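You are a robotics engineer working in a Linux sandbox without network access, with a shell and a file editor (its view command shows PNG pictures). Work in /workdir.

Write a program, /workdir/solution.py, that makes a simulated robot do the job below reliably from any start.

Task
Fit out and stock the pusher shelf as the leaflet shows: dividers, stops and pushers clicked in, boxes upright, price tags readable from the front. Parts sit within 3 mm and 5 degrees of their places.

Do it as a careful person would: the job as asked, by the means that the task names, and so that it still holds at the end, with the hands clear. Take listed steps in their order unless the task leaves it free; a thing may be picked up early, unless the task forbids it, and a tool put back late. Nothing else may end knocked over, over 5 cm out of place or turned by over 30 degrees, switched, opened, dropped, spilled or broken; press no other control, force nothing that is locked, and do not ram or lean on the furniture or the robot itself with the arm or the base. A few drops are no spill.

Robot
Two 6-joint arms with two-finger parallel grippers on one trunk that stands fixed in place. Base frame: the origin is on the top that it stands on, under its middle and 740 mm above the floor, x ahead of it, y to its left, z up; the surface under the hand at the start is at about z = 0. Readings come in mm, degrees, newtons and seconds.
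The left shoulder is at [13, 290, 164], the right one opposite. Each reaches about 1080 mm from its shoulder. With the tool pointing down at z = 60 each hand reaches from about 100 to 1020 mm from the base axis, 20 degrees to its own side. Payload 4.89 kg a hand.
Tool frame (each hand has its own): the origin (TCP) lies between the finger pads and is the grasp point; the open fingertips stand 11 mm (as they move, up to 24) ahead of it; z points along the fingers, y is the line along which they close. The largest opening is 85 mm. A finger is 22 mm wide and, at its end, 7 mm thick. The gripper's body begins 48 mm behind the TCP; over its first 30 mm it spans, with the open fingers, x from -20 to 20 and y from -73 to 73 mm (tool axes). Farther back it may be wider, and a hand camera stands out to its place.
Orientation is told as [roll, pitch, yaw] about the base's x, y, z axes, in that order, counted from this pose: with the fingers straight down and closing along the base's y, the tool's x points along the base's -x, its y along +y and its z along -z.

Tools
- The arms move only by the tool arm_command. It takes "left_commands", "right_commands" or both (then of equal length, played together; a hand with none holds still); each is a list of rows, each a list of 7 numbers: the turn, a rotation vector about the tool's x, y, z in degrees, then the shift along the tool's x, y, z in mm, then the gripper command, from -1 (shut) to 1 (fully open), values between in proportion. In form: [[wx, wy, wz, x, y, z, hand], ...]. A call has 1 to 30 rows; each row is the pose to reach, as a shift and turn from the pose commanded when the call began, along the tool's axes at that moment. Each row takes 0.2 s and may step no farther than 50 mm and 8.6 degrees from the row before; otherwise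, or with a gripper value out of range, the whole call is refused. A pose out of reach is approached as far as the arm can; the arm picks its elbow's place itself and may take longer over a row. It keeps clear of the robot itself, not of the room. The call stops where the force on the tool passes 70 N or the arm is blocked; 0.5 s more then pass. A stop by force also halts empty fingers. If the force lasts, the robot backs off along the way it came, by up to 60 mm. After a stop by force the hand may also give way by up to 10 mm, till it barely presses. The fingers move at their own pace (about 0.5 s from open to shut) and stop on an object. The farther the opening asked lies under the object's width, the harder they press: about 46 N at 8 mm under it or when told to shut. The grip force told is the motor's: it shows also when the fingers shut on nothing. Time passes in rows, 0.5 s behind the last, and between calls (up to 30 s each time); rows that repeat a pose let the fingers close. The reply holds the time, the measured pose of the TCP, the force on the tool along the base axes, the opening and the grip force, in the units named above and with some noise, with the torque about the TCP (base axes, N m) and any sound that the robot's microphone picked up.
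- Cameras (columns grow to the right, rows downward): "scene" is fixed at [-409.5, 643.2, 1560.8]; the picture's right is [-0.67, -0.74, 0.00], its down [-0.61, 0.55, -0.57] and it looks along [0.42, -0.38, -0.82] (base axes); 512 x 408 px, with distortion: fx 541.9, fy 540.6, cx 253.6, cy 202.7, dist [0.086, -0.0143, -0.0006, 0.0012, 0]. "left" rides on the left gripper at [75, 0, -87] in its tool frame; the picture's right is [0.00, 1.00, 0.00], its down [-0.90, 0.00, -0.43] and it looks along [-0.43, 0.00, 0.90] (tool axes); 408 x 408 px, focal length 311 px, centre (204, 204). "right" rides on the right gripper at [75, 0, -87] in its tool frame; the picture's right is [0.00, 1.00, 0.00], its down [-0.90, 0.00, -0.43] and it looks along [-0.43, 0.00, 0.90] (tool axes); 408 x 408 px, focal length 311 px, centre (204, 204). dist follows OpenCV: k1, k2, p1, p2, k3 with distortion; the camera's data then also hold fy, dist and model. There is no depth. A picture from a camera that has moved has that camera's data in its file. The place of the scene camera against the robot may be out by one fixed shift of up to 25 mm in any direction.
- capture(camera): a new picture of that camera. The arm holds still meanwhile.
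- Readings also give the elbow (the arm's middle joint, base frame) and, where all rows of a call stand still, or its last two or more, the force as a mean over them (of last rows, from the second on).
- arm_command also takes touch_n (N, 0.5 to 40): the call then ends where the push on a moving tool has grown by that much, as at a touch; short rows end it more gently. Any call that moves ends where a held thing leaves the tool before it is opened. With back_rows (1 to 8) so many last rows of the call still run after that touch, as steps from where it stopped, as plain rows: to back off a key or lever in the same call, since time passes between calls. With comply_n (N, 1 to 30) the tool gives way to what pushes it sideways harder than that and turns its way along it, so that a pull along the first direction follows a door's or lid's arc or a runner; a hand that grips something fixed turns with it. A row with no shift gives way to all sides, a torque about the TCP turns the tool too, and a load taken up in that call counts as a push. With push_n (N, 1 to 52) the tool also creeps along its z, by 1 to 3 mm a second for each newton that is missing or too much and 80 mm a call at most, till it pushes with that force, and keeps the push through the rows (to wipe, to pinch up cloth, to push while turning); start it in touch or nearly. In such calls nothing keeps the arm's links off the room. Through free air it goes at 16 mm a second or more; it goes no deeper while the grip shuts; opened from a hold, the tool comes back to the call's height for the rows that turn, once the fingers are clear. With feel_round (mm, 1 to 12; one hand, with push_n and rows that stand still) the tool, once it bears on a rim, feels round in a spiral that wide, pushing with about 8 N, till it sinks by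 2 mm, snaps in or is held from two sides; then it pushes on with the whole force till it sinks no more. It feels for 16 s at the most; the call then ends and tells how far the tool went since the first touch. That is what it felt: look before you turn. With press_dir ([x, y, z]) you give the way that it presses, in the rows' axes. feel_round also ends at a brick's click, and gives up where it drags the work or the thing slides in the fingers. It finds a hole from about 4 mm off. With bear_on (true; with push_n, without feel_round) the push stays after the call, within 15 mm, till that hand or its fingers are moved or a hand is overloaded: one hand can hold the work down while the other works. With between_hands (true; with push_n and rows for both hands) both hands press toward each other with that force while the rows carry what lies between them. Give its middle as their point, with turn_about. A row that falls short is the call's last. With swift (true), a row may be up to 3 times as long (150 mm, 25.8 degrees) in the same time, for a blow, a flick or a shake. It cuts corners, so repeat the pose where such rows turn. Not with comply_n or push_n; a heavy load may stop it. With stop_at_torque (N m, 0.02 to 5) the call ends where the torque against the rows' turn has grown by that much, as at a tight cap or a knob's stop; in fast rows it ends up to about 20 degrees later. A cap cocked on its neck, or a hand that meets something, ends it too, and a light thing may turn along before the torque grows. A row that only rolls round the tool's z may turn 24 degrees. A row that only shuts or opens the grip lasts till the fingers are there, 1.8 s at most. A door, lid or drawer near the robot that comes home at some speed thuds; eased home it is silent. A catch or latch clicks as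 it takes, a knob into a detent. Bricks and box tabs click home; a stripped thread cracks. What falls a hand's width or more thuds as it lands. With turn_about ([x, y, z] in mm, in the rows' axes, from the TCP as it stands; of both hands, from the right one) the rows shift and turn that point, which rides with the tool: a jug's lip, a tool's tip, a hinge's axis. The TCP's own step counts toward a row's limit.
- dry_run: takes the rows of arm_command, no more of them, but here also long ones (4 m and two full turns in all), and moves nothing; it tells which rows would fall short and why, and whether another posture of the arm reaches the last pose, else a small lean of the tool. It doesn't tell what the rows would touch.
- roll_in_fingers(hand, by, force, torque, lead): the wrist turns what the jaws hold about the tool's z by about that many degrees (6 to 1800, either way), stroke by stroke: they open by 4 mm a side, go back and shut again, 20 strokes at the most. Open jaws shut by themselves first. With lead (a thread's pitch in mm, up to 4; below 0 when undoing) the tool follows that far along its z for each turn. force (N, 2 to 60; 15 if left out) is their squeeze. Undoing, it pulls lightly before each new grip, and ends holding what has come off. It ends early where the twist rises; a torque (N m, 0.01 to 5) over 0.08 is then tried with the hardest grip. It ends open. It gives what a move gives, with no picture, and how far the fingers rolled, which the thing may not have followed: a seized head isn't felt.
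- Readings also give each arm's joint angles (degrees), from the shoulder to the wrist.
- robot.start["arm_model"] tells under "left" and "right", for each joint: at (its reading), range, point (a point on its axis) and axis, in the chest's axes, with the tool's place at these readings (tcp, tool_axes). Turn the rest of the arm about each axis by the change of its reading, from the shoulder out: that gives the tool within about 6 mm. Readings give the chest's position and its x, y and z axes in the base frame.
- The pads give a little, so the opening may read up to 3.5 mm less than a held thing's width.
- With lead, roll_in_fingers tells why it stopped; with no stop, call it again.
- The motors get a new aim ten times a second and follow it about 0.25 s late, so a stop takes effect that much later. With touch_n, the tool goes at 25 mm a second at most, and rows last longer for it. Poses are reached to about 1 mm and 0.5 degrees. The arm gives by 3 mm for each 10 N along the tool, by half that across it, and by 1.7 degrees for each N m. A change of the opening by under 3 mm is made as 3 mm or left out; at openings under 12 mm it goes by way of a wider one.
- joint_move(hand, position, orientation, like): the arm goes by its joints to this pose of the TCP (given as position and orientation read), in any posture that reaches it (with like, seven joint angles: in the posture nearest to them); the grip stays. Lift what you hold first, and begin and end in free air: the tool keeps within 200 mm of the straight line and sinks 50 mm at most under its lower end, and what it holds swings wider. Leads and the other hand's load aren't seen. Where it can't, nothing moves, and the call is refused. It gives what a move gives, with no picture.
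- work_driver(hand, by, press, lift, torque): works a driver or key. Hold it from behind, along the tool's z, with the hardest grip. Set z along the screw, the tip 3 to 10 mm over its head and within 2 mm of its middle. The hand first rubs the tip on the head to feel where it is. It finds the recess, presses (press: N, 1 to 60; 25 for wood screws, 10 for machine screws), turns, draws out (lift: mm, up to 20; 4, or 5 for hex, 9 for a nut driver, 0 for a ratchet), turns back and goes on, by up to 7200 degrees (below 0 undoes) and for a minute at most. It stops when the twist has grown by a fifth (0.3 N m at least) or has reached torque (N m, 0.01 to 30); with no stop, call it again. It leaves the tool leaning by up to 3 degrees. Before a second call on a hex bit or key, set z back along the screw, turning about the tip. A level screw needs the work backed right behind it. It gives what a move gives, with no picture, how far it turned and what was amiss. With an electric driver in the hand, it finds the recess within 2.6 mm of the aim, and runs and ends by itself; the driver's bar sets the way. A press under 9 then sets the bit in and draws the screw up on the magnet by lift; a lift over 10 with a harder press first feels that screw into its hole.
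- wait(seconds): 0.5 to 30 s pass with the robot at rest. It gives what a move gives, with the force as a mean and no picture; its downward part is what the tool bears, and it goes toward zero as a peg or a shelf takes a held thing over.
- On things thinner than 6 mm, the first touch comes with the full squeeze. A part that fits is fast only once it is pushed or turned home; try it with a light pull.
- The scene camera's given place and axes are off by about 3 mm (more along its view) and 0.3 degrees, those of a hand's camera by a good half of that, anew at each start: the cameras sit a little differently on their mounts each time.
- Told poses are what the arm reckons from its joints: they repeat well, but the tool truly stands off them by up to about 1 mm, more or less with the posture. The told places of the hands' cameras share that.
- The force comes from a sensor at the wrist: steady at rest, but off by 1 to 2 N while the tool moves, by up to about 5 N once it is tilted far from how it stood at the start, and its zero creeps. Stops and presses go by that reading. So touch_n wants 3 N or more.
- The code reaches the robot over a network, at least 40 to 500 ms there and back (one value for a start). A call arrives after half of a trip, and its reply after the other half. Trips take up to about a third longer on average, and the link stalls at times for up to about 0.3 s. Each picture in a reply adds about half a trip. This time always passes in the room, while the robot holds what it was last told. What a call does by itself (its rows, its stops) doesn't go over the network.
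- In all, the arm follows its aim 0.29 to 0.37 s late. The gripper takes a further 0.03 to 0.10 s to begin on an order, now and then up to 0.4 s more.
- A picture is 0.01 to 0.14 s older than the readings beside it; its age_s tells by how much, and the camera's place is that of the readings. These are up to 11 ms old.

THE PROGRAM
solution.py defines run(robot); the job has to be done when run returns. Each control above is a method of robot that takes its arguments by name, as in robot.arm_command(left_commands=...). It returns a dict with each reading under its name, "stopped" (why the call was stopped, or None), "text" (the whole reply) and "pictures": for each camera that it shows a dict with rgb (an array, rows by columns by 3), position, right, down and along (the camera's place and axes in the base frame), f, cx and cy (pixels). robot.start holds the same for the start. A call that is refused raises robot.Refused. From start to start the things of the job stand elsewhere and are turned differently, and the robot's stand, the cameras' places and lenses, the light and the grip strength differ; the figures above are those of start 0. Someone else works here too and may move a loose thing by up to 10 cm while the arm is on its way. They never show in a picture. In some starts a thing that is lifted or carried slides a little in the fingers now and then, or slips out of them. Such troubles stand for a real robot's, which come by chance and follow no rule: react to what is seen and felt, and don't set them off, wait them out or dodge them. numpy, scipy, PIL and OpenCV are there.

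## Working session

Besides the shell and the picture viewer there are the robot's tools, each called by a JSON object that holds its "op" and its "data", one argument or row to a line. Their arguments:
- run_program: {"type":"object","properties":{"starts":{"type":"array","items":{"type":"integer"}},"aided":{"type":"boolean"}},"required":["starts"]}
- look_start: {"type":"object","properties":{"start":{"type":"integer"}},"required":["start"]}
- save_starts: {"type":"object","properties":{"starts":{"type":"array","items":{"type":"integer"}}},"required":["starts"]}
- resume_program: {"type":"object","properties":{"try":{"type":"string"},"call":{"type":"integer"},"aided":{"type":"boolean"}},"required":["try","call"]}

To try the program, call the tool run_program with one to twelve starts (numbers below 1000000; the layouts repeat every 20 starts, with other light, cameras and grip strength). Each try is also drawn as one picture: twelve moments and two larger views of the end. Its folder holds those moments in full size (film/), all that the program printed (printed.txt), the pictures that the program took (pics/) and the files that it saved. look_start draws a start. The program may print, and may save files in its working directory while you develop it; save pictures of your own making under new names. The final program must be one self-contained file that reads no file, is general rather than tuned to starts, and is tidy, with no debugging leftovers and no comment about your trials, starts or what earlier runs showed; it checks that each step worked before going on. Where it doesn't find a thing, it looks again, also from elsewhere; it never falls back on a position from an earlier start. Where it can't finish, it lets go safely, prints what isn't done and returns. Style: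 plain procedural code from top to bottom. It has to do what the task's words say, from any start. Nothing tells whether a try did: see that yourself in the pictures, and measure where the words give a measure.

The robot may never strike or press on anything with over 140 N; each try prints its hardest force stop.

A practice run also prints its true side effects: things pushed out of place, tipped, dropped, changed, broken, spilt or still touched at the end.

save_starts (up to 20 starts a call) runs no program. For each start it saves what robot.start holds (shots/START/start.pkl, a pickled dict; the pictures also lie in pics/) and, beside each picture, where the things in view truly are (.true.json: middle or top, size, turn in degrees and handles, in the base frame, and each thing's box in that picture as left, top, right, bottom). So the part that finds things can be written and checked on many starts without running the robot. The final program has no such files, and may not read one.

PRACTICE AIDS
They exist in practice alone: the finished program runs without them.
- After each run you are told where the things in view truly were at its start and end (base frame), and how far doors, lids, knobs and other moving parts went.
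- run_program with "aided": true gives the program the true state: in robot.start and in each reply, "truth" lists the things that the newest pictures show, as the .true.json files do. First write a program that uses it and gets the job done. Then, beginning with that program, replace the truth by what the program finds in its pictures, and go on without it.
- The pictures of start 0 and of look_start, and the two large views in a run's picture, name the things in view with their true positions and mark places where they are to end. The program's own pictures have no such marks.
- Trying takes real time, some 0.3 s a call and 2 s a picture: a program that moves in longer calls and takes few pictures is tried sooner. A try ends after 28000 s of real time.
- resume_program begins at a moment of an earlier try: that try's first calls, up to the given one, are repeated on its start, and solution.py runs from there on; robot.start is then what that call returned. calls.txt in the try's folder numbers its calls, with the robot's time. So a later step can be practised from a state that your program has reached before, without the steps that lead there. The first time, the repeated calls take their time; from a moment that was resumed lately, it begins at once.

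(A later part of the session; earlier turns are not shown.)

```bash
cd /workdir && cat src/c_parts.py
```

```text
# ---------------------------------------------------------------- the job's things
# A part's frame lies in the middle of its underside, with x toward the back of the shelf once it is in place.

UNKNOWN, TABLE, WHITE, BLACK, RED, ORANGE, GREEN, BLUE, MIXED = range(9)
COLOUR_NAMES = {WHITE: "white", BLACK: "black", RED: "red", ORANGE: "orange", GREEN: "green", BLUE: "blue"}


def resting(solids, down):
    """The pose in which a part rests on z = 0 with about this side down."""
    planes = ConvexHull(np.vstack([body["corners"] for body in solids])).equations
    plane = planes[np.argmax(planes[:, :3] @ down)]
    return frame((0, 0, -plane[3]), Rotation.align_vectors([-UP], [plane[:3]])[0].as_rotvec(degrees=True))


def part(solids, downs, alike, twins, grips):
    """downs: the sides it can rest on. alike: half turns that keep its shape. twins: those that change nothing at all."""
    points = skin(solids, 1.5)
    probes, apart = [], np.full(len(points), np.inf)
    while len(probes) < 50:
        probes.append(points[apart.argmax()])
        apart = np.minimum(apart, norm(points - probes[-1], axis=1))
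    middle = (points.min(0) + points.max(0)) / 2
    turns = {name: frame(middle) @ frame(turn=180 * axis) @ frame(-middle) for name, axis in zip("xyz", np.eye(3))}
    return {"solids": solids, "points": points, "probes": np.array(probes), "marks": outline_marks(solids, 3),
            "middle": middle, "rests": [resting(solids, down) for down in downs], "grips": grips,
            "alike": [np.eye(4)] + [turns[name] for name in alike], "twins": [np.eye(4)] + [turns[name] for name in twins]}


# A grip is the axis along which the fingers close, the width there, and the points that may lie on the pads' middle line.
PARTS = {
    "divider": part([block((-80, 80), (-8, 8), (0, 7)), prism(blade(79.5, 7, 54, 13.5), 1, (-1.5, 1.5))],
                    [(0, 0, -1), (0, 1, 0.14)], "z", "z",
                    [(1, 3, [(x, 0, 44) for x in (0, -25, 25)]),
                     (2, 7, [(x, y, 3.5) for x in (-55, 55) for y in (-4.5, 4.5)])]),
    "stop": part([block((-8, 8), (-23, 23), (0, 7)), prism(blade(23, 7, 36, 6), 0, (-2.1, 2.1))],
                 [(0, 0, -1), (1, 0, 0.2), (0, 1, 0)], "z", "z",
                 [(0, 4.2, [(0, 0, 25)]), (1, 46, [(0, 0, 10), (0, 0, 15)])]),
    "pusher": part([block((-18, -14.5), (-21.7, 21.7), (6, 66)), block((-14.5, 18), (-19, 19), (6, 10)),
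                    block((-18, 18), (11.7, 16.5), (0, 6)), block((-18, 18), (-16.5, -11.7), (0, 6)),
                    prism(ring((-2, 21.7), 12), 1, (-9, 9))],
                   [(0, 0, -1), (-1, 0, 0), (0.12, 1, 0), (0.12, -1, 0), (0.87, 0, 0.5)], "", "",
                   [(1, 18, [(-2, 0, 22), (2, 0, 22), (0, 0, 27)]), (0, 3.5, [(-16.25, 0, 55)]),
                    (1, 43.4, [(-16, 0, 50), (-16, 0, 25)]), (1, 38, [(6, 0, 8)])]),
    "tag": part([block((-15, 15), (-26, 26), (0, 16))], [(0, 0, -1), (1, 0, 0), (0, 1, 0)], "xyz", "",
                [(0, 30, [(0, 0, 11)]), (1, 52, [(0, 0, 11)])]),
    "box": part([block((-15, 15), (-28, 28), (0, 90))], [(0, 0, -1), (1, 0, 0), (0, 1, 0)], "xyz", "z",
                [(1, 56, [(0, 0, 80), (0, 0, 60)]), (0, 30, [(0, 0, 80), (0, 0, 60)])]),
}
PRINT_SIZE = {"tag": (22.5, 44.5), "box": (5.2, 50.2)}
STOCK = ([("box", colour, 2) for colour in (RED, BLUE, GREEN)] + [("tag", colour, 1) for colour in (RED, BLUE, GREEN)]
         + [("stop", ORANGE, 3), ("pusher", BLACK, 3), ("divider", WHITE, 4)])

# The shelf's frame lies in the middle of its top, with x toward its back.
SHELF_TOP, POCKET_DEPTH, LANES, LANE_WALLS = 28.0, 6.0, (72.0, 0.0, -72.0), (108.0, 36.0, -36.0, -108.0)
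SHELF = [block((-114, 114), (-126, 126), (-SHELF_TOP, 0)), block((12, 35), (-148, 148), (-SHELF_TOP, -19))]
POCKETS = ([(26, wall, 80.4, 8.4) for wall in LANE_WALLS] + [(-46, lane, 8.4, 23.4) for lane in LANES]
           + [(-91, lane, 15.4, 26.4) for lane in LANES] + [(47, lane + side, 18.4, 2.9) for lane in LANES for side in (-14, 14)])
LEAFLET = [prism([(-97, 0), (97, 0), (38, 265)], 1, (-210, 210))]

# All that the program knows while it runs. What it hasn't found yet stands nowhere.
NOWHERE = frame((5000, 0, 0))
world = {}
```

```bash
cd /workdir && cat src/d_vision.py
```

```text
# ---------------------------------------------------------------- pictures

GRID_CORNER, GRID_STEP, GRID_SIZE, LEVELS = np.array([-40.0, -760.0]), 4.0, (205, 380), np.arange(0.0, 127.0, 6.0)


def camera_of(view):
    return world["offset"][view["hand"]] @ view["told"] @ world["mount"][view["hand"]]


def tool_in(view):
    return world["offset"][view["hand"]] @ view["told"] @ inv(CAMERA_MOUNT)


def project(view, points, camera=None):
    local = apply(inv(camera_of(view) if camera is None else camera), points)
    return local[..., :2] / np.maximum(local[..., 2:], 5) * view["focal"] + view["centre"]


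def sample(image, pixels, smooth=False):
    pixels = np.asarray(pixels, np.float32)
    rows = pixels.reshape(len(pixels), -1, 2)
    values = cv2.remap(image, rows, None, cv2.INTER_CUBIC if smooth else cv2.INTER_NEAREST)
    return values.reshape(pixels.shape[:-1] + image.shape[2:])


def cover(view, pose, solids, grow=0):
    """The pixels that these bodies cover, as a mask."""
    mask = np.zeros(view["rgb"].shape[:2], np.uint8)
    camera = camera_of(view)
    for body in solids:
        pixels = np.clip(project(view, apply(pose, body["corners"]), camera), -4000, 4000)
        cv2.fillConvexPoly(mask, cv2.convexHull(np.round(pixels * 8).astype(np.int32)), 1, shift=3)
    kernel = np.ones((2 * abs(grow) + 1,) * 2, np.uint8)
    return (cv2.dilate(mask, kernel) if grow >= 0 else cv2.erode(mask, kernel)) > 0


def cover_of(view, thing, grow=0):
    return cover(view, thing["pose"], PARTS[thing["kind"]]["solids"], grow)


def robot_cover(view, reply):
    """The pixels in which the robot itself may show."""
    height, width = view["rgb"].shape[:2]
    pixels = np.dstack(np.meshgrid(np.arange(1.5, width, 4), np.arange(1.5, height, 4)))
    rays = unit(np.dstack([(pixels - view["centre"]) / view["focal"], np.ones(pixels.shape[:2])]))
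    capsules = TRUNK[:1]
    for hand in HANDS:
        arm = arm_capsules(hand, np.delete(reply[hand + "_joint angles"], 2))
        capsules += arm[:5] if hand == view["hand"] else arm
    hidden = np.zeros(rays.shape[:2], bool)
    for start, end, radius in capsules if view["hand"] not in world["held"] else ():
        centres = apply(inv(view["told"]), np.linspace(start, end, int(norm(end - start) / 25) + 2))
        along = rays @ centres.T
        hidden |= ((along > 0) & ((centres ** 2).sum(1) - along ** 2 < (radius + 12) ** 2)).any(-1)
    hidden = cv2.resize(hidden.astype(np.uint8), (width, height), interpolation=cv2.INTER_NEAREST) > 0
    for hand in HANDS:
        tool, shape = world["offset"][hand] @ tool_pose(reply, hand), hand_shape(round(reply[hand + "_opening"]))
        if hand == view["hand"]:
            hidden |= cover(view, tool, shape["seen"], 5)
        elif apply(inv(camera_of(view)), hand_points(tool, OPEN))[:, 2].min() > 20:
            hidden |= cover(view, tool, shape["solids"], 4)
    return hidden


def view_from(hand, picture, reply):
    told = frame(picture["position"])
    told[:3, :3] = Rotation.from_matrix(np.column_stack([picture["right"], picture["down"], picture["along"]])).as_matrix()
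    view = {"hand": hand, "told": told, "focal": picture["f"], "centre": np.array([picture["cx"], picture["cy"]]) - 0.5,
            "rgb": np.asarray(picture["rgb"])}
    view["robot"] = robot_cover(view, reply)
    return view


def flatten(view, image, z):
    """The image laid on the table's grid, as if all that it shows lay at height z."""
    to_camera = inv(camera_of(view))[:3] @ np.array(
        [[0, GRID_STEP, GRID_CORNER[0]], [GRID_STEP, 0, GRID_CORNER[1]], [0, 0, z], [0, 0, 1]])
    lens = np.array([[view["focal"], 0, view["centre"][0]], [0, view["focal"], view["centre"][1]], [0, 0, 1]])
    flat = cv2.warpPerspective(image.astype(np.float32), lens @ to_camera, GRID_SIZE[::-1], flags=cv2.WARP_INVERSE_MAP | 1)
    return flat * (to_camera[2, 0] * np.arange(GRID_SIZE[1]) + to_camera[2, 1] * np.arange(GRID_SIZE[0])[:, None] > -to_camera[2, 2])


def table_spots(view):
    """Where each pixel's ray meets z = 0."""
    height, width = view["rgb"].shape[:2]
    camera = camera_of(view)
    pixels = np.dstack(np.meshgrid(np.arange(width), np.arange(height)))
    rays = np.dstack([(pixels - view["centre"]) / view["focal"], np.ones((height, width))]) @ camera[:3, :3].T
    return camera[:2, 3] - rays[..., :2] * camera[2, 3] / np.minimum(rays[..., 2:], -0.01)


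def learn_table_colour(hand, views):
    """Colours are judged against the table, which is what most of these pictures show."""
    pixels = []
    for view in views:
        x, y = table_spots(view).transpose(2, 0, 1)
        pixels.append(view["rgb"][~view["robot"] & (x > 0) & (x < 500) & (abs(y) < 540)])
    logs = np.log(np.vstack(pixels)[::7] + 8.0)
    tint = logs[:, [0, 2]] - logs[:, 1:2]
    centre = np.median(tint, axis=0)
    for width in (0.12, 0.08, 0.06, 0.06):
        near = norm(tint - centre, axis=1) < width
        centre = tint[near].mean(0)
    world["table colour"][hand] = np.median(logs[near], axis=0)


def read_colours(view):
    """Name each pixel's colour, and keep an image in which edges of hue and of brightness count alike.

    The shelf's own grey counts neither as white nor as black.
    """
    table = world["table colour"][view["hand"]]
    rgb = cv2.GaussianBlur(view["rgb"].astype(np.float32), (0, 0), 0.7) + 8
    red, green, blue = (np.log(rgb) - table).transpose(2, 0, 1)
    warm, cold = red - green - 0.11, blue - green - 0.12
    hue, strength = np.degrees(np.arctan2(cold, warm)), np.hypot(warm, cold)
    grey = 1 + (0.11 * warm + 0.12 * cold) / 0.0265
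    label = np.where(grey > 0.42 + 0.4 * np.clip(green, -0.3, 0.3), WHITE, TABLE).astype(np.uint8)
    label[green < 0.37 * np.clip(grey, -1, 0.9) - 0.65] = BLACK
    label[(strength > 0.26) & (hue > -45) & (hue < 30)] = RED
    label[(strength > 0.3) & (hue > -93) & (hue <= -45)] = ORANGE
    label[(strength > 0.45) & (hue > -150) & (hue <= -93)] = GREEN
    label[(strength > 0.2) & ((hue > 100) | (hue < -170))] = BLUE
    bare = cv2.morphologyEx(np.uint8((label == TABLE) & (strength < 0.33)), cv2.MORPH_OPEN, np.ones((5, 5), np.uint8))
    label[(label == TABLE) & (bare == 0)] = MIXED
    label[view["robot"]] = UNKNOWN
    if "table" in world:
        on_table = sample(world["table"], ((table_spots(view) - GRID_CORNER) / GRID_STEP)[..., ::-1]) > 0
        label[~on_table & np.isin(label, (TABLE, WHITE, BLACK, MIXED))] = UNKNOWN
    level = (rgb / np.exp(table)).astype(np.float32)
    view["label"], view["shades"] = label, level @ np.float32([[0.3, 1.5, 0], [0.5, -1.5, -1.5], [0.2, 0, 1.5]])
    shelf, light = cover(view, world["shelf"], SHELF), view["shades"][..., 0]
    if np.sum(shelf & (label == WHITE)) > 500:
        tone = np.percentile(light[shelf & (label == WHITE)], 40)
        label[shelf & np.isin(label, (WHITE, BLACK)) & (light > 0.45 * tone) & (light < 1.2 * tone)] = MIXED


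def seen_as_table(views, z):
    return np.max([flatten(view, cv2.erode(np.uint8(view["label"] == TABLE), None), z) for view in views], axis=0)


def learn_table_outline(views):
    bare = cv2.morphologyEx(np.uint8(seen_as_table(views, 0) > 0.5), cv2.MORPH_OPEN, np.ones((5, 5), np.uint8))
    _, regions, stats, _ = cv2.connectedComponentsWithStats(bare)
    wide = np.flatnonzero(stats[1:, cv2.CC_STAT_AREA] > 0.1 * stats[1:, cv2.CC_STAT_AREA].max()) + 1
    world["table"] = cv2.fillConvexPoly(np.zeros_like(bare), cv2.convexHull(cv2.findNonZero(np.uint8(np.isin(regions, wide)))), 1)
    world["far edge"] = GRID_CORNER[0] + GRID_STEP * np.flatnonzero(world["table"].any(1))[-1]
    for view in views:
        read_colours(view)


def sweep(volume, cells, points):
    """The mean of a volume over the points, for each of the cells taken as their origin."""
    steps = np.round(points / (GRID_STEP, GRID_STEP, LEVELS[1])).astype(int)
    rows = np.clip(cells[:, :1] + steps[:, 0], 0, GRID_SIZE[0] - 1)
    columns = np.clip(cells[:, 1:] + steps[:, 1], 0, GRID_SIZE[1] - 1)
    return volume[np.clip(steps[:, 2], 0, len(volume) - 1), rows, columns].mean(1)


def cells_within(low, high):
    low, high = ((np.array(corner) - GRID_CORNER) // GRID_STEP for corner in (low, high))
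    return np.array(list(itertools.product(range(int(low[0]), int(high[0])), range(int(low[1]), int(high[1])))))


# ---------------------------------------------------------------- shelf and leaflet

def rectangle_rim(x, y, half_x, half_y, step):
    """Points round a level rectangle, and the inward direction at each."""
    points, inward = [], []
    for axis, half, length in ((0, half_x, half_y), (1, half_y, half_x)):
        along = np.linspace(-length, length, int(2 * length / step) + 3)[1:-1]
        for side in (-1, 1):
            points += [np.insert([t, 0], axis, side * half) + (x, y, 0) for t in along]
            inward += [-side * np.eye(3)[axis]] * len(along)
    return np.array(points), np.array(inward)


def find_footprint(views, half, z, low, high):
    """The pose of the rectangle of this size that has bare table round it and none in it."""
    bare = seen_as_table(views, z)[None]
    rim, inward = rectangle_rim(0, 0, *half, 14)
    outer = np.vstack([rim - 5 * inward, rim - 10 * inward])
    inner = np.vstack([rim + 2 * inward, rim + 8 * inward, rim / 2])
    cells, best = cells_within(low, high), (-np.inf,)
    for yaw in np.arange(-30, 30.1, 1.5):
        turn = frame(turn=(0, 0, yaw))
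        scores = sweep(bare, cells, apply(turn, outer)) - 3 * sweep(bare, cells, apply(turn, inner))
        best = max(best, (scores.max(), yaw, *(cells[scores.argmax()] * GRID_STEP + GRID_CORNER)))
    return frame((*best[2:], z), (0, 0, best[1])) if best[0] > 0.15 else None


def peak(values, offsets, weights):
    """For each row, the offset of its best local top, to a fraction of a step, and that top's height."""
    before, here, after = values[:, :-2], values[:, 1:-1], values[:, 2:]
    ranks = np.where((here >= before) & (here > after), here * weights[..., 1:-1], 0)
    rows, top = np.arange(len(values)), ranks.argmax(1)
    a, b, c = before[rows, top], here[rows, top], after[rows, top]
    fraction = np.clip(0.5 * (a - c) / np.minimum(a - 2 * b + c, -1e-6), -1, 1)
    return offsets[top + 1] + fraction * (offsets[1] - offsets[0]), ranks[rows, top]


def across(view, points, tangents, outward):
    """The pixels of edge points and the unit vectors that cross the edge there toward outward."""
    pixels = project(view, points)
    normals = unit((project(view, points + 0.1 * tangents) - pixels)[:, ::-1] * (1, -1))
    return pixels, normals * np.sign(((project(view, points + 0.1 * outward) - pixels) * normals).sum(1))[:, None]


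def fit_shelf(hand, views, shelf):
    """Fit the shelf's pose and the camera's seat on the hand to the pockets' rims. Tells the share that matched."""
    rims = [rectangle_rim(*pocket, 5) for pocket in POCKETS]
    points, inward = (np.vstack(column) for column in zip(*rims))
    narrow = np.concatenate([[pocket[3] < 5] * len(rim[0]) for pocket, rim in zip(POCKETS, rims)])

    def misses(change):
        pose, mount = shelf @ frame(change[:3], (0, 0, change[3])), frame(change[4:7], change[7:])
        return np.concatenate([((project(view, apply(pose, spots), view["told"] @ mount) - pixels) * normals).sum(1)
                               for view, spots, pixels, normals in matches] + [change[2:3] * 6, change[4:7] * (0.5, 0.5, 0.1), change[7:] * 5])

    change = np.zeros(10)
    for reach in (7, 5, 4, 3, 2, 2, 1.5):
        pose, world["mount"][hand] = shelf @ frame(change[:3], (0, 0, change[3])), frame(change[4:7], change[7:])
        matches, expected = [], 1
        for view in views:
            rim, into = apply(pose, points), inward @ pose[:3, :3].T
            pixels, normals = across(view, rim, np.cross(into, UP), into)
            wall = ((project(view, rim - 5 * UP) - pixels) * normals).sum(1)
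            offsets = np.arange(-reach - 0.75, reach + 0.8, 0.25)
            light = sample(view["shades"][..., 0], pixels[:, None] + normals[:, None] * offsets[:, None], True)
            rise = (light[:, 4:] - light[:, :-4]) * np.where((wall > 0) | narrow, -1, 1)[:, None]
            shift, height = peak(rise, offsets[2:-2], np.ones(len(offsets) - 4))
            usable = ((wall > 3) | (wall < -1)) & (sample(view["label"], pixels[:, None] + [(-7, -7), (7, 7)]) != UNKNOWN).all(1)
            good = usable & (height > 0.03)
            matches.append((view, points[good], (pixels + normals * shift[:, None])[good], normals[good]))
            expected += usable.sum()
        result = least_squares(misses, change, loss="soft_l1", f_scale=0.3)
        change = result.x
    world["mount"][hand] = frame(change[4:7], change[7:])
    return shelf @ frame(change[:3], (0, 0, change[3])), np.sum(abs(result.fun[:-7]) < 0.6) / expected


def read_lane_colours(view):
    """The goods' colours from left to right in the leaflet's view from above, or None."""
    across_face, up_face = np.meshgrid(np.arange(-75.0, -205.0, -1), np.arange(10.0, 95.0))
    face = np.dstack([-97 + up_face * 0.454, across_face, up_face * 0.891])
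    label = sample(view["label"], project(view, apply(world["leaflet"], face)))
    places = {colour: np.nonzero(label == colour)[1] for colour in (RED, BLUE, GREEN)}
    if min(len(found) for found in places.values()) < 40:
        return None
    order = sorted(places, key=lambda colour: np.median(places[colour]))
    steps = np.diff([np.median(places[colour]) for colour in order])
    return order if 0.6 < steps[0] / max(steps[1], 1) < 1.6 else None


# ---------------------------------------------------------------- parts

def loose_things():
    return [thing for thing in world["things"] if not thing["place"]]


def middle_of(thing):
    return apply(thing["pose"], PARTS[thing["kind"]]["middle"])


def points_of(thing):
    return apply(thing["pose"], PARTS[thing["kind"]]["points"])


def shows(view, thing):
    """Whether a fair part of the thing lies in the picture and isn't behind the robot."""
    probes = apply(thing["pose"], PARTS[thing["kind"]]["probes"])
    return np.mean(sample(view["label"], project(view, probes)) != UNKNOWN) > 0.3


def outline_matches(view, thing, reach, beside):
    """Match the thing's outline to edges at which its colour ends, but not in the mask of like things beside it.

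    Gives the matched points of the part, their pixels and edge normals, and how many could have matched.
    """
    marks, pose, colour = PARTS[thing["kind"]]["marks"], thing["pose"], thing["colour"]
    facing = np.einsum("nkd,nd->nk", marks[:, 2:], apply(inv(pose), camera_of(view)[:3, 3]) - marks[:, 0]) > 0
    marks = marks[facing[:, 0] != facing[:, 1]]
    turned = marks @ pose[:3, :3].T
    pixels, normals = across(view, turned[:, 0] + pose[:3, 3], turned[:, 1], turned[:, 2] + turned[:, 3])
    offsets = np.arange(-reach - 2.5, reach + 2.6, 0.5)
    lines = pixels[:, None] + normals[:, None] * offsets[:, None]
    labels = sample(view["label"], lines)
    outer = sample(np.uint8(cover_of(view, thing) | beside), pixels + 1.8 * normals) == 0
    usable = outer & (labels != UNKNOWN).all(1)
    shades = sample(view["shades"], lines, True)
    slope = norm(shades[:, 5:-3] - shades[:, 3:-5], axis=2)
    own, table = np.float32(labels == colour), np.float32(labels == TABLE)
    ending = np.clip(own[:, :-8] + own[:, 1:-7] - own[:, 8:] - own[:, 7:-1], 0, 1)
    ending = np.maximum(ending, table[:, 8:] * (0.8 - 0.5 * table[:, :-8]))
    shift, height = peak(np.sqrt(np.maximum(slope - 0.02, 0)), offsets[4:-4], ending / (1 + (offsets[4:-4] / reach) ** 2))
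    good = usable & (height > 0.04)
    clear = usable & (good | np.isin(labels[:, len(offsets) // 2 + 5], (TABLE, colour)))
    return marks[good, 0], (pixels + normals * shift[:, None])[good], normals[good], clear.sum()


def fit(thing, views, free=(0, 1, 5), reaches=(8, 6, 4, 3, 2), axes=None):
    """A copy of the thing, moved along the free axes (x, y, z, then the turns) till its outline matches the views."""
    like = [other for other in world["things"] if other["place"] and other["colour"] == thing["colour"] and other is not thing]
    thing, free = dict(thing), list(free)
    views = [(view, explained(view, like)) for view in views if shows(view, thing)]
    thing["matched"], thing["support"] = 0, 0.0
    for reach in reaches if views else ():
        matches = [(view, *outline_matches(view, thing, reach, beside)) for view, beside in views]
        anchor = frame(middle_of(thing))
        anchor[:3, :3] = np.eye(3) if axes is None else axes[:3, :3]

        def moved(change):
            full = np.zeros(6)
            full[free] = change
            return anchor @ frame(full[:3], full[3:]) @ inv(anchor) @ thing["pose"]

        def misses(change):
            pose = moved(change)
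            return np.concatenate([((project(view, apply(pose, points)) - pixels) * normals).sum(1)
                                   for view, points, pixels, normals, _ in matches])

        start = misses(np.zeros(len(free)))
        slopes = np.column_stack([misses(step * 0.1) - start for step in np.eye(len(free))]) / 0.1
        change = np.zeros(len(free))
        for scale in (reach, reach / 2, reach / 4, reach / 4):
            weighted = slopes.T / (1 + ((start + slopes @ change) / scale) ** 2)
            change = -np.linalg.solve(weighted @ slopes + 0.05 * np.eye(len(free)), weighted @ start)
        thing["pose"] = moved(change)
        thing["matched"] = int(np.sum(abs(start + slopes @ change) < 1.2))
        thing["support"] = thing["matched"] / max(sum(match[-1] for match in matches), 12)
    return thing


def explained(view, things):
    mask = np.zeros(view["label"].shape, bool)
    for thing in things:
        mask |= cover_of(view, thing, 2)
    return mask


def evidence(view, colour):
    """Per pixel: for a new thing of this colour (1), against it (-2) or neither, and whether the pixel counts."""
    label, things = view["label"], world["things"]
    own = (label == colour) & ~explained(view, [thing for thing in things if thing["colour"] == colour or not thing["place"]])
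    if colour in (WHITE, BLACK):
        bare = [block((x - a, x + a), (y - b, y + b), (-POCKET_DEPTH, 0)) for x, y, a, b in POCKETS] + SHELF[1:] * (colour == WHITE)
        own &= ~cover(view, world["shelf"], bare, 1)
    counts = (own | (label != UNKNOWN) & ~explained(view, things)) & ~cover(view, world["leaflet"], LEAFLET, 6)
    return counts * (own - 2.0 * (label == TABLE)), counts


def worth(thing, views, clues):
    """The area of its colour that the thing would explain, less the table it would hide, summed over the views."""
    total = 0.0
    for view, (clue, _) in zip(views, clues):
        scale = norm(middle_of(thing) - view["told"][:3, 3]) / view["focal"]
        total += clue[cover_of(view, thing)].sum() * scale ** 2
    return total


def agreement(thing, views):
    """The shares of the thing's picture that have its colour and that show the table."""
    shiny = PARTS["pusher"]["solids"][-1:] if thing["kind"] == "pusher" else []
    labels = np.concatenate([view["label"][cover_of(view, thing, -1) & ~cover(view, thing["pose"], shiny)] for view in views])
    labels = labels[labels != UNKNOWN]
    return (np.mean(labels == thing["colour"]), np.mean(labels == TABLE)) if len(labels) > 60 else (0.0, 0.0)


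def convincing(thing, views):
    own, table = agreement(thing, views)
    return thing["matched"] >= 15 and thing["support"] > 0.6 and own > 0.15 and table < 0.15


def colour_volume(views, clues):
    """For each level over the table's grid, how much the views agree that the colour may be there."""
    volume = np.array([sum(flatten(view, clue, z) for view, (clue, _) in zip(views, clues))
                       / (0.5 + sum(flatten(view, counts, z) for view, (_, counts) in zip(views, clues))) for z in LEVELS])
    return np.array([(cv2.dilate(level, None) * 2 + level) / 3 for level in volume], np.float32)


def resting_poses(kind, volume):
    """The resting poses in which such a part best fills the volume, the best first."""
    likely = cv2.dilate(np.uint8(volume[1:7].max(0) > 0.3), np.ones((5, 5), np.uint8)) & world.get("table", 1)
    cells = np.argwhere(likely)
    spots = cells * GRID_STEP + GRID_CORNER
    on_shelf = (abs(apply(inv(world["shelf"]), np.pad(spots, ((0, 0), (0, 1))))[:, :2]) < (114, 126)).all(1)
    shape, found = PARTS[kind], []
    for rest, (base, chosen) in itertools.product(shape["rests"], ((0, ~on_shelf), (SHELF_TOP, on_shelf))):
        if not chosen.any():
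            continue
        rest = frame((0, 0, base) - apply(rest, shape["middle"]) * (1, 1, 0)) @ rest
        turns = [frame(turn=(0, 0, yaw)) @ rest for yaw in range(0, 360, 4 if kind == "divider" else 10)]
        scores = np.array([sweep(volume, cells[chosen], apply(turn, shape["probes"])) for turn in turns])
        for _ in range(12):
            turn, cell = np.unravel_index(scores.argmax(), scores.shape)
            if scores[turn, cell] < 0.12:
                break
            found.append((scores[turn, cell], frame((*spots[chosen][cell], 0)) @ turns[turn]))
            apart = np.abs((np.arange(len(turns)) - turn) * 360 / len(turns))
            alike = np.minimum(apart, 360 - apart) < 35 if kind == "pusher" else np.minimum(apart % 180, -apart % 180) < 35
            if kind in ("divider", "stop") and rest[2, 2] < 0.9:
                alike = np.minimum(apart, 360 - apart) < 35
            scores[np.ix_(alike, norm(spots[chosen] - spots[chosen][cell], axis=1) < (30 if kind == "divider" else 18))] = -1
    return [pose for _, pose in sorted(found, key=lambda entry: -entry[0])]


def leaning_poses(kind, volume):
    """Poses of any attitude in which such a part best fills the volume, by climbing from random ones."""
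    shape, random = PARTS[kind], np.random.default_rng(0)
    probes, corner, step = shape["probes"] - shape["middle"], (*GRID_CORNER, 0), (GRID_STEP, GRID_STEP, LEVELS[1])
    volume = volume.transpose(1, 2, 0)
    cells = np.argwhere((volume > max(0.25, 0.6 * volume.max())) & (world["table"][..., None] > 0))
    if not len(cells):
        return []

    def scores(middles, turns):
        points = middles[:, None] + probes @ turns.as_matrix().transpose(0, 2, 1)
        return map_coordinates(volume, ((points - corner) / step).T, order=1, cval=-0.3).mean(0)

    middles, turns = random.choice(cells, 30000) * step + corner, Rotation.random(30000, random_state=0)
    found = []
    for seed in np.argsort(-scores(middles, turns))[:60]:
        middle, turn = middles[seed], turns[int(seed)]
        for spread in (6, 5, 4, 3, 2, 2, 1):
            steps = np.vstack([np.zeros(6), random.normal(0, spread, (80, 6))])
            near = middle + steps[:, :3], Rotation.from_rotvec(steps[:, 3:] / 25) * turn
            values = scores(*near)
            middle, turn = near[0][values.argmax()], near[1][int(values.argmax())]
        found.append((values.max(), frame(middle, turn.as_rotvec(degrees=True))))
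    poses = []
    for _, pose in sorted(found, key=lambda entry: -entry[0]):
        if all(max(np.divide(gap(pose, other), (10, 15))) > 1 for other in poses):
            poses.append(pose)
    flips = [pose @ frame(turn=180 * axis) for pose in poses[:3] for axis in np.eye(3) if len(shape["alike"]) < 4]
    return [pose @ frame(-shape["middle"]) for pose in poses[:14] + flips]


def missing(kind, colour):
    count = next(count for *sort, count in STOCK if sort == [kind, colour])
    return count - sum((thing["kind"], thing["colour"]) == (kind, colour) for thing in world["things"] + list(world["held"].values()))


def candidates(kind, colour, views, clues, any_pose):
    """The convincing fits of such a part to the views: resting ones, and with any_pose also leaning ones."""
    volume = colour_volume(views, clues)
    new = {"kind": kind, "colour": colour, "place": None}
    fitted = [fit({**new, "pose": pose}, views) for pose in resting_poses(kind, volume)[:10 + 8 * missing(kind, colour)]]
    if any_pose:
        poses = [thing["pose"] for thing in sorted(fitted, key=lambda thing: -thing["matched"])[:4]] + leaning_poses(kind, volume)
        leaning = [fit({**new, "pose": pose, "leaning": True}, views, range(6), (10, 8, 6, 5, 4, 3, 2)) for pose in poses]
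        fitted += [thing for thing in leaning if points_of(thing)[:, 2].min() > -3]
    return [thing for thing in fitted if convincing(thing, views)]


def search(views, stock=STOCK, any_pose=False):
    """Add to the known things those missing ones that the views show."""
    for kind, colour, _ in stock:
        wanted = None
        while 0 < missing(kind, colour) != wanted:
            wanted = missing(kind, colour)
            clues = [evidence(view, colour) for view in views]
            fitted = [(thing, worth(thing, views, clues)) for thing in candidates(kind, colour, views, clues, any_pose)]
            fitted.sort(key=lambda entry: -entry[1] * entry[0]["support"] ** 2 * (0.85 if entry[0].get("leaning") else 1))
            for thing, value in fitted:
                if missing(kind, colour) and worth(thing, views, clues) > max(0.6 * value, 100):
                    world["things"].append(thing)
                    clues = [evidence(view, colour) for view in views]


def face_points(thing, xs, ys, z):
    return apply(thing["pose"], np.dstack([*np.meshgrid(xs, ys, indexing="ij"), np.full((len(xs), len(ys)), z)]))


def in_plain_view(view, thing, points):
    """Whether these points of the thing lie in the picture, behind neither the robot nor another thing."""
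    camera, points = camera_of(view)[:3, 3], points[::4, ::4].reshape(-1, 3)
    rays = points[:, None] + unit(camera - points)[:, None] * np.arange(4, 160, 2.5)[:, None]
    near = [other for other in world["things"] if other is not thing and norm(middle_of(other) - middle_of(thing)) < 180]
    return ((sample(view["label"], project(view, points)) != UNKNOWN).all()
            and all(depth_in(PARTS[other["kind"]]["solids"], apply(inv(other["pose"]), rays)).max() < 0 for other in near))


def face_reading(thing, turn, view):
    """How much a view speaks for a tag's label or a box's stripe lying as it would after this turn."""
    tag, turned = thing["kind"] == "tag", {**thing, "pose": thing["pose"] @ turn}
    xs, ys = np.arange(-9.5, 9.6, 0.5) * (1 if tag else 0.15), np.arange(-20.0, 20.1, 0.5)
    score = 0.0
    for z, sign in ((2 * PARTS[thing["kind"]]["middle"][2], 1), (0, -1)):
        points = face_points(turned, xs, ys, z)
        sight = camera_of(view)[:3, 3] - points.mean((0, 1))
        facing = sign * unit(sight) @ turned["pose"][:3, 2]
        if facing < 0.2 or not in_plain_view(view, thing, points):
            continue
        weight, pixels = facing * (200 / norm(sight)) ** 2, project(view, points)
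        pale = np.mean(sample(view["label"], pixels) != thing["colour"])
        score += weight * sign * (2 * pale - 1)
        if tag and sign > 0 and pale > 0.6:
            light = sample(view["shades"][..., 0], pixels, True)
            ink = np.clip(1 - light / np.percentile(light, 90), 0, 1) ** 2 + 1e-6
            name_line, price = (np.average(xs, weights=ink[:, columns].sum(1)) for columns in (abs(ys) > 13, abs(ys) < 11))
            score += weight * np.clip((name_line - price) / 6, -1, 1)
    return score


def orient(thing, views):
    """Of the poses in which a tag or a box has the same outline, choose the one that its print shows."""
    shape = PARTS[thing["kind"]]
    if len(shape["alike"]) > len(shape["twins"]):
        scores = [sum(face_reading(thing, turn, view) for view in views) + 0.05 * (k == 0) for k, turn in enumerate(shape["alike"])]
        thing["pose"] = thing["pose"] @ shape["alike"][np.argmax(scores)]


def print_offset(thing, view):
    """By how much (x, y, turn) the stripe on a box or the label on a tag lies off the thing's pose; None if it isn't there."""
    xs, ys = np.arange(-22, 22.1, 0.25), np.arange(-36, 36.1, 0.25)
    pixels = project(view, face_points(thing, xs, ys, 2 * PARTS[thing["kind"]]["middle"][2]))
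    pale = sample(np.float32(view["label"] != thing["colour"]), pixels, True) > 0.5
    if thing["kind"] == "box":
        white = sample(np.float32(view["rgb"].min(2)), pixels, True)
        beside = np.maximum(np.roll(white, 22, 0), np.roll(white, -22, 0))
        pale = white - beside > 4 + 0.35 * np.maximum(np.percentile(white[:, 100:-100], 93) - beside, 0)
    count, patches, stats, _ = cv2.connectedComponentsWithStats(np.uint8(pale), connectivity=4)
    for patch in range(1, count):
        rows, columns = np.nonzero(patches == patch)
        points = np.column_stack([xs[rows], ys[columns]])
        if len(points) > 1000 and (abs(points).max(0) < (xs[-1], ys[-1])).all():
            spreads, axes = np.linalg.eigh(np.cov(points.T))
            if (abs(np.sqrt(12 * spreads) - PRINT_SIZE[thing["kind"]]) < 4.5).all() and abs(points[:, 0].mean()) < 12:
                return *points.mean(0), np.degrees(np.arctan(-axes[0, 1] / axes[1, 1]))
    return None


def seen_by_print(thing, views):
    """A copy of an upright tag or box, moved to where the print on its top shows; None if most views that face it show none."""
    top = face_points(thing, np.linspace(-11, 11, 9), np.linspace(-25, 25, 21), 2 * PARTS[thing["kind"]]["middle"][2])
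    offsets = [print_offset(thing, view) for view in views
               if unit(camera_of(view)[:3, 3] - top[4, 10])[2] > 0.7 and in_plain_view(view, thing, top)]
    read = [offset for offset in offsets if offset is not None]
    if 2 * len(read) < len(offsets):
        return None
    x, y, turn = np.mean(read or [(0, 0, 0)], axis=0)
    seen = {**thing, "pose": thing["pose"] @ frame((x, y, 0), (0, 0, turn))}
    orient(seen, views)
    return seen
```

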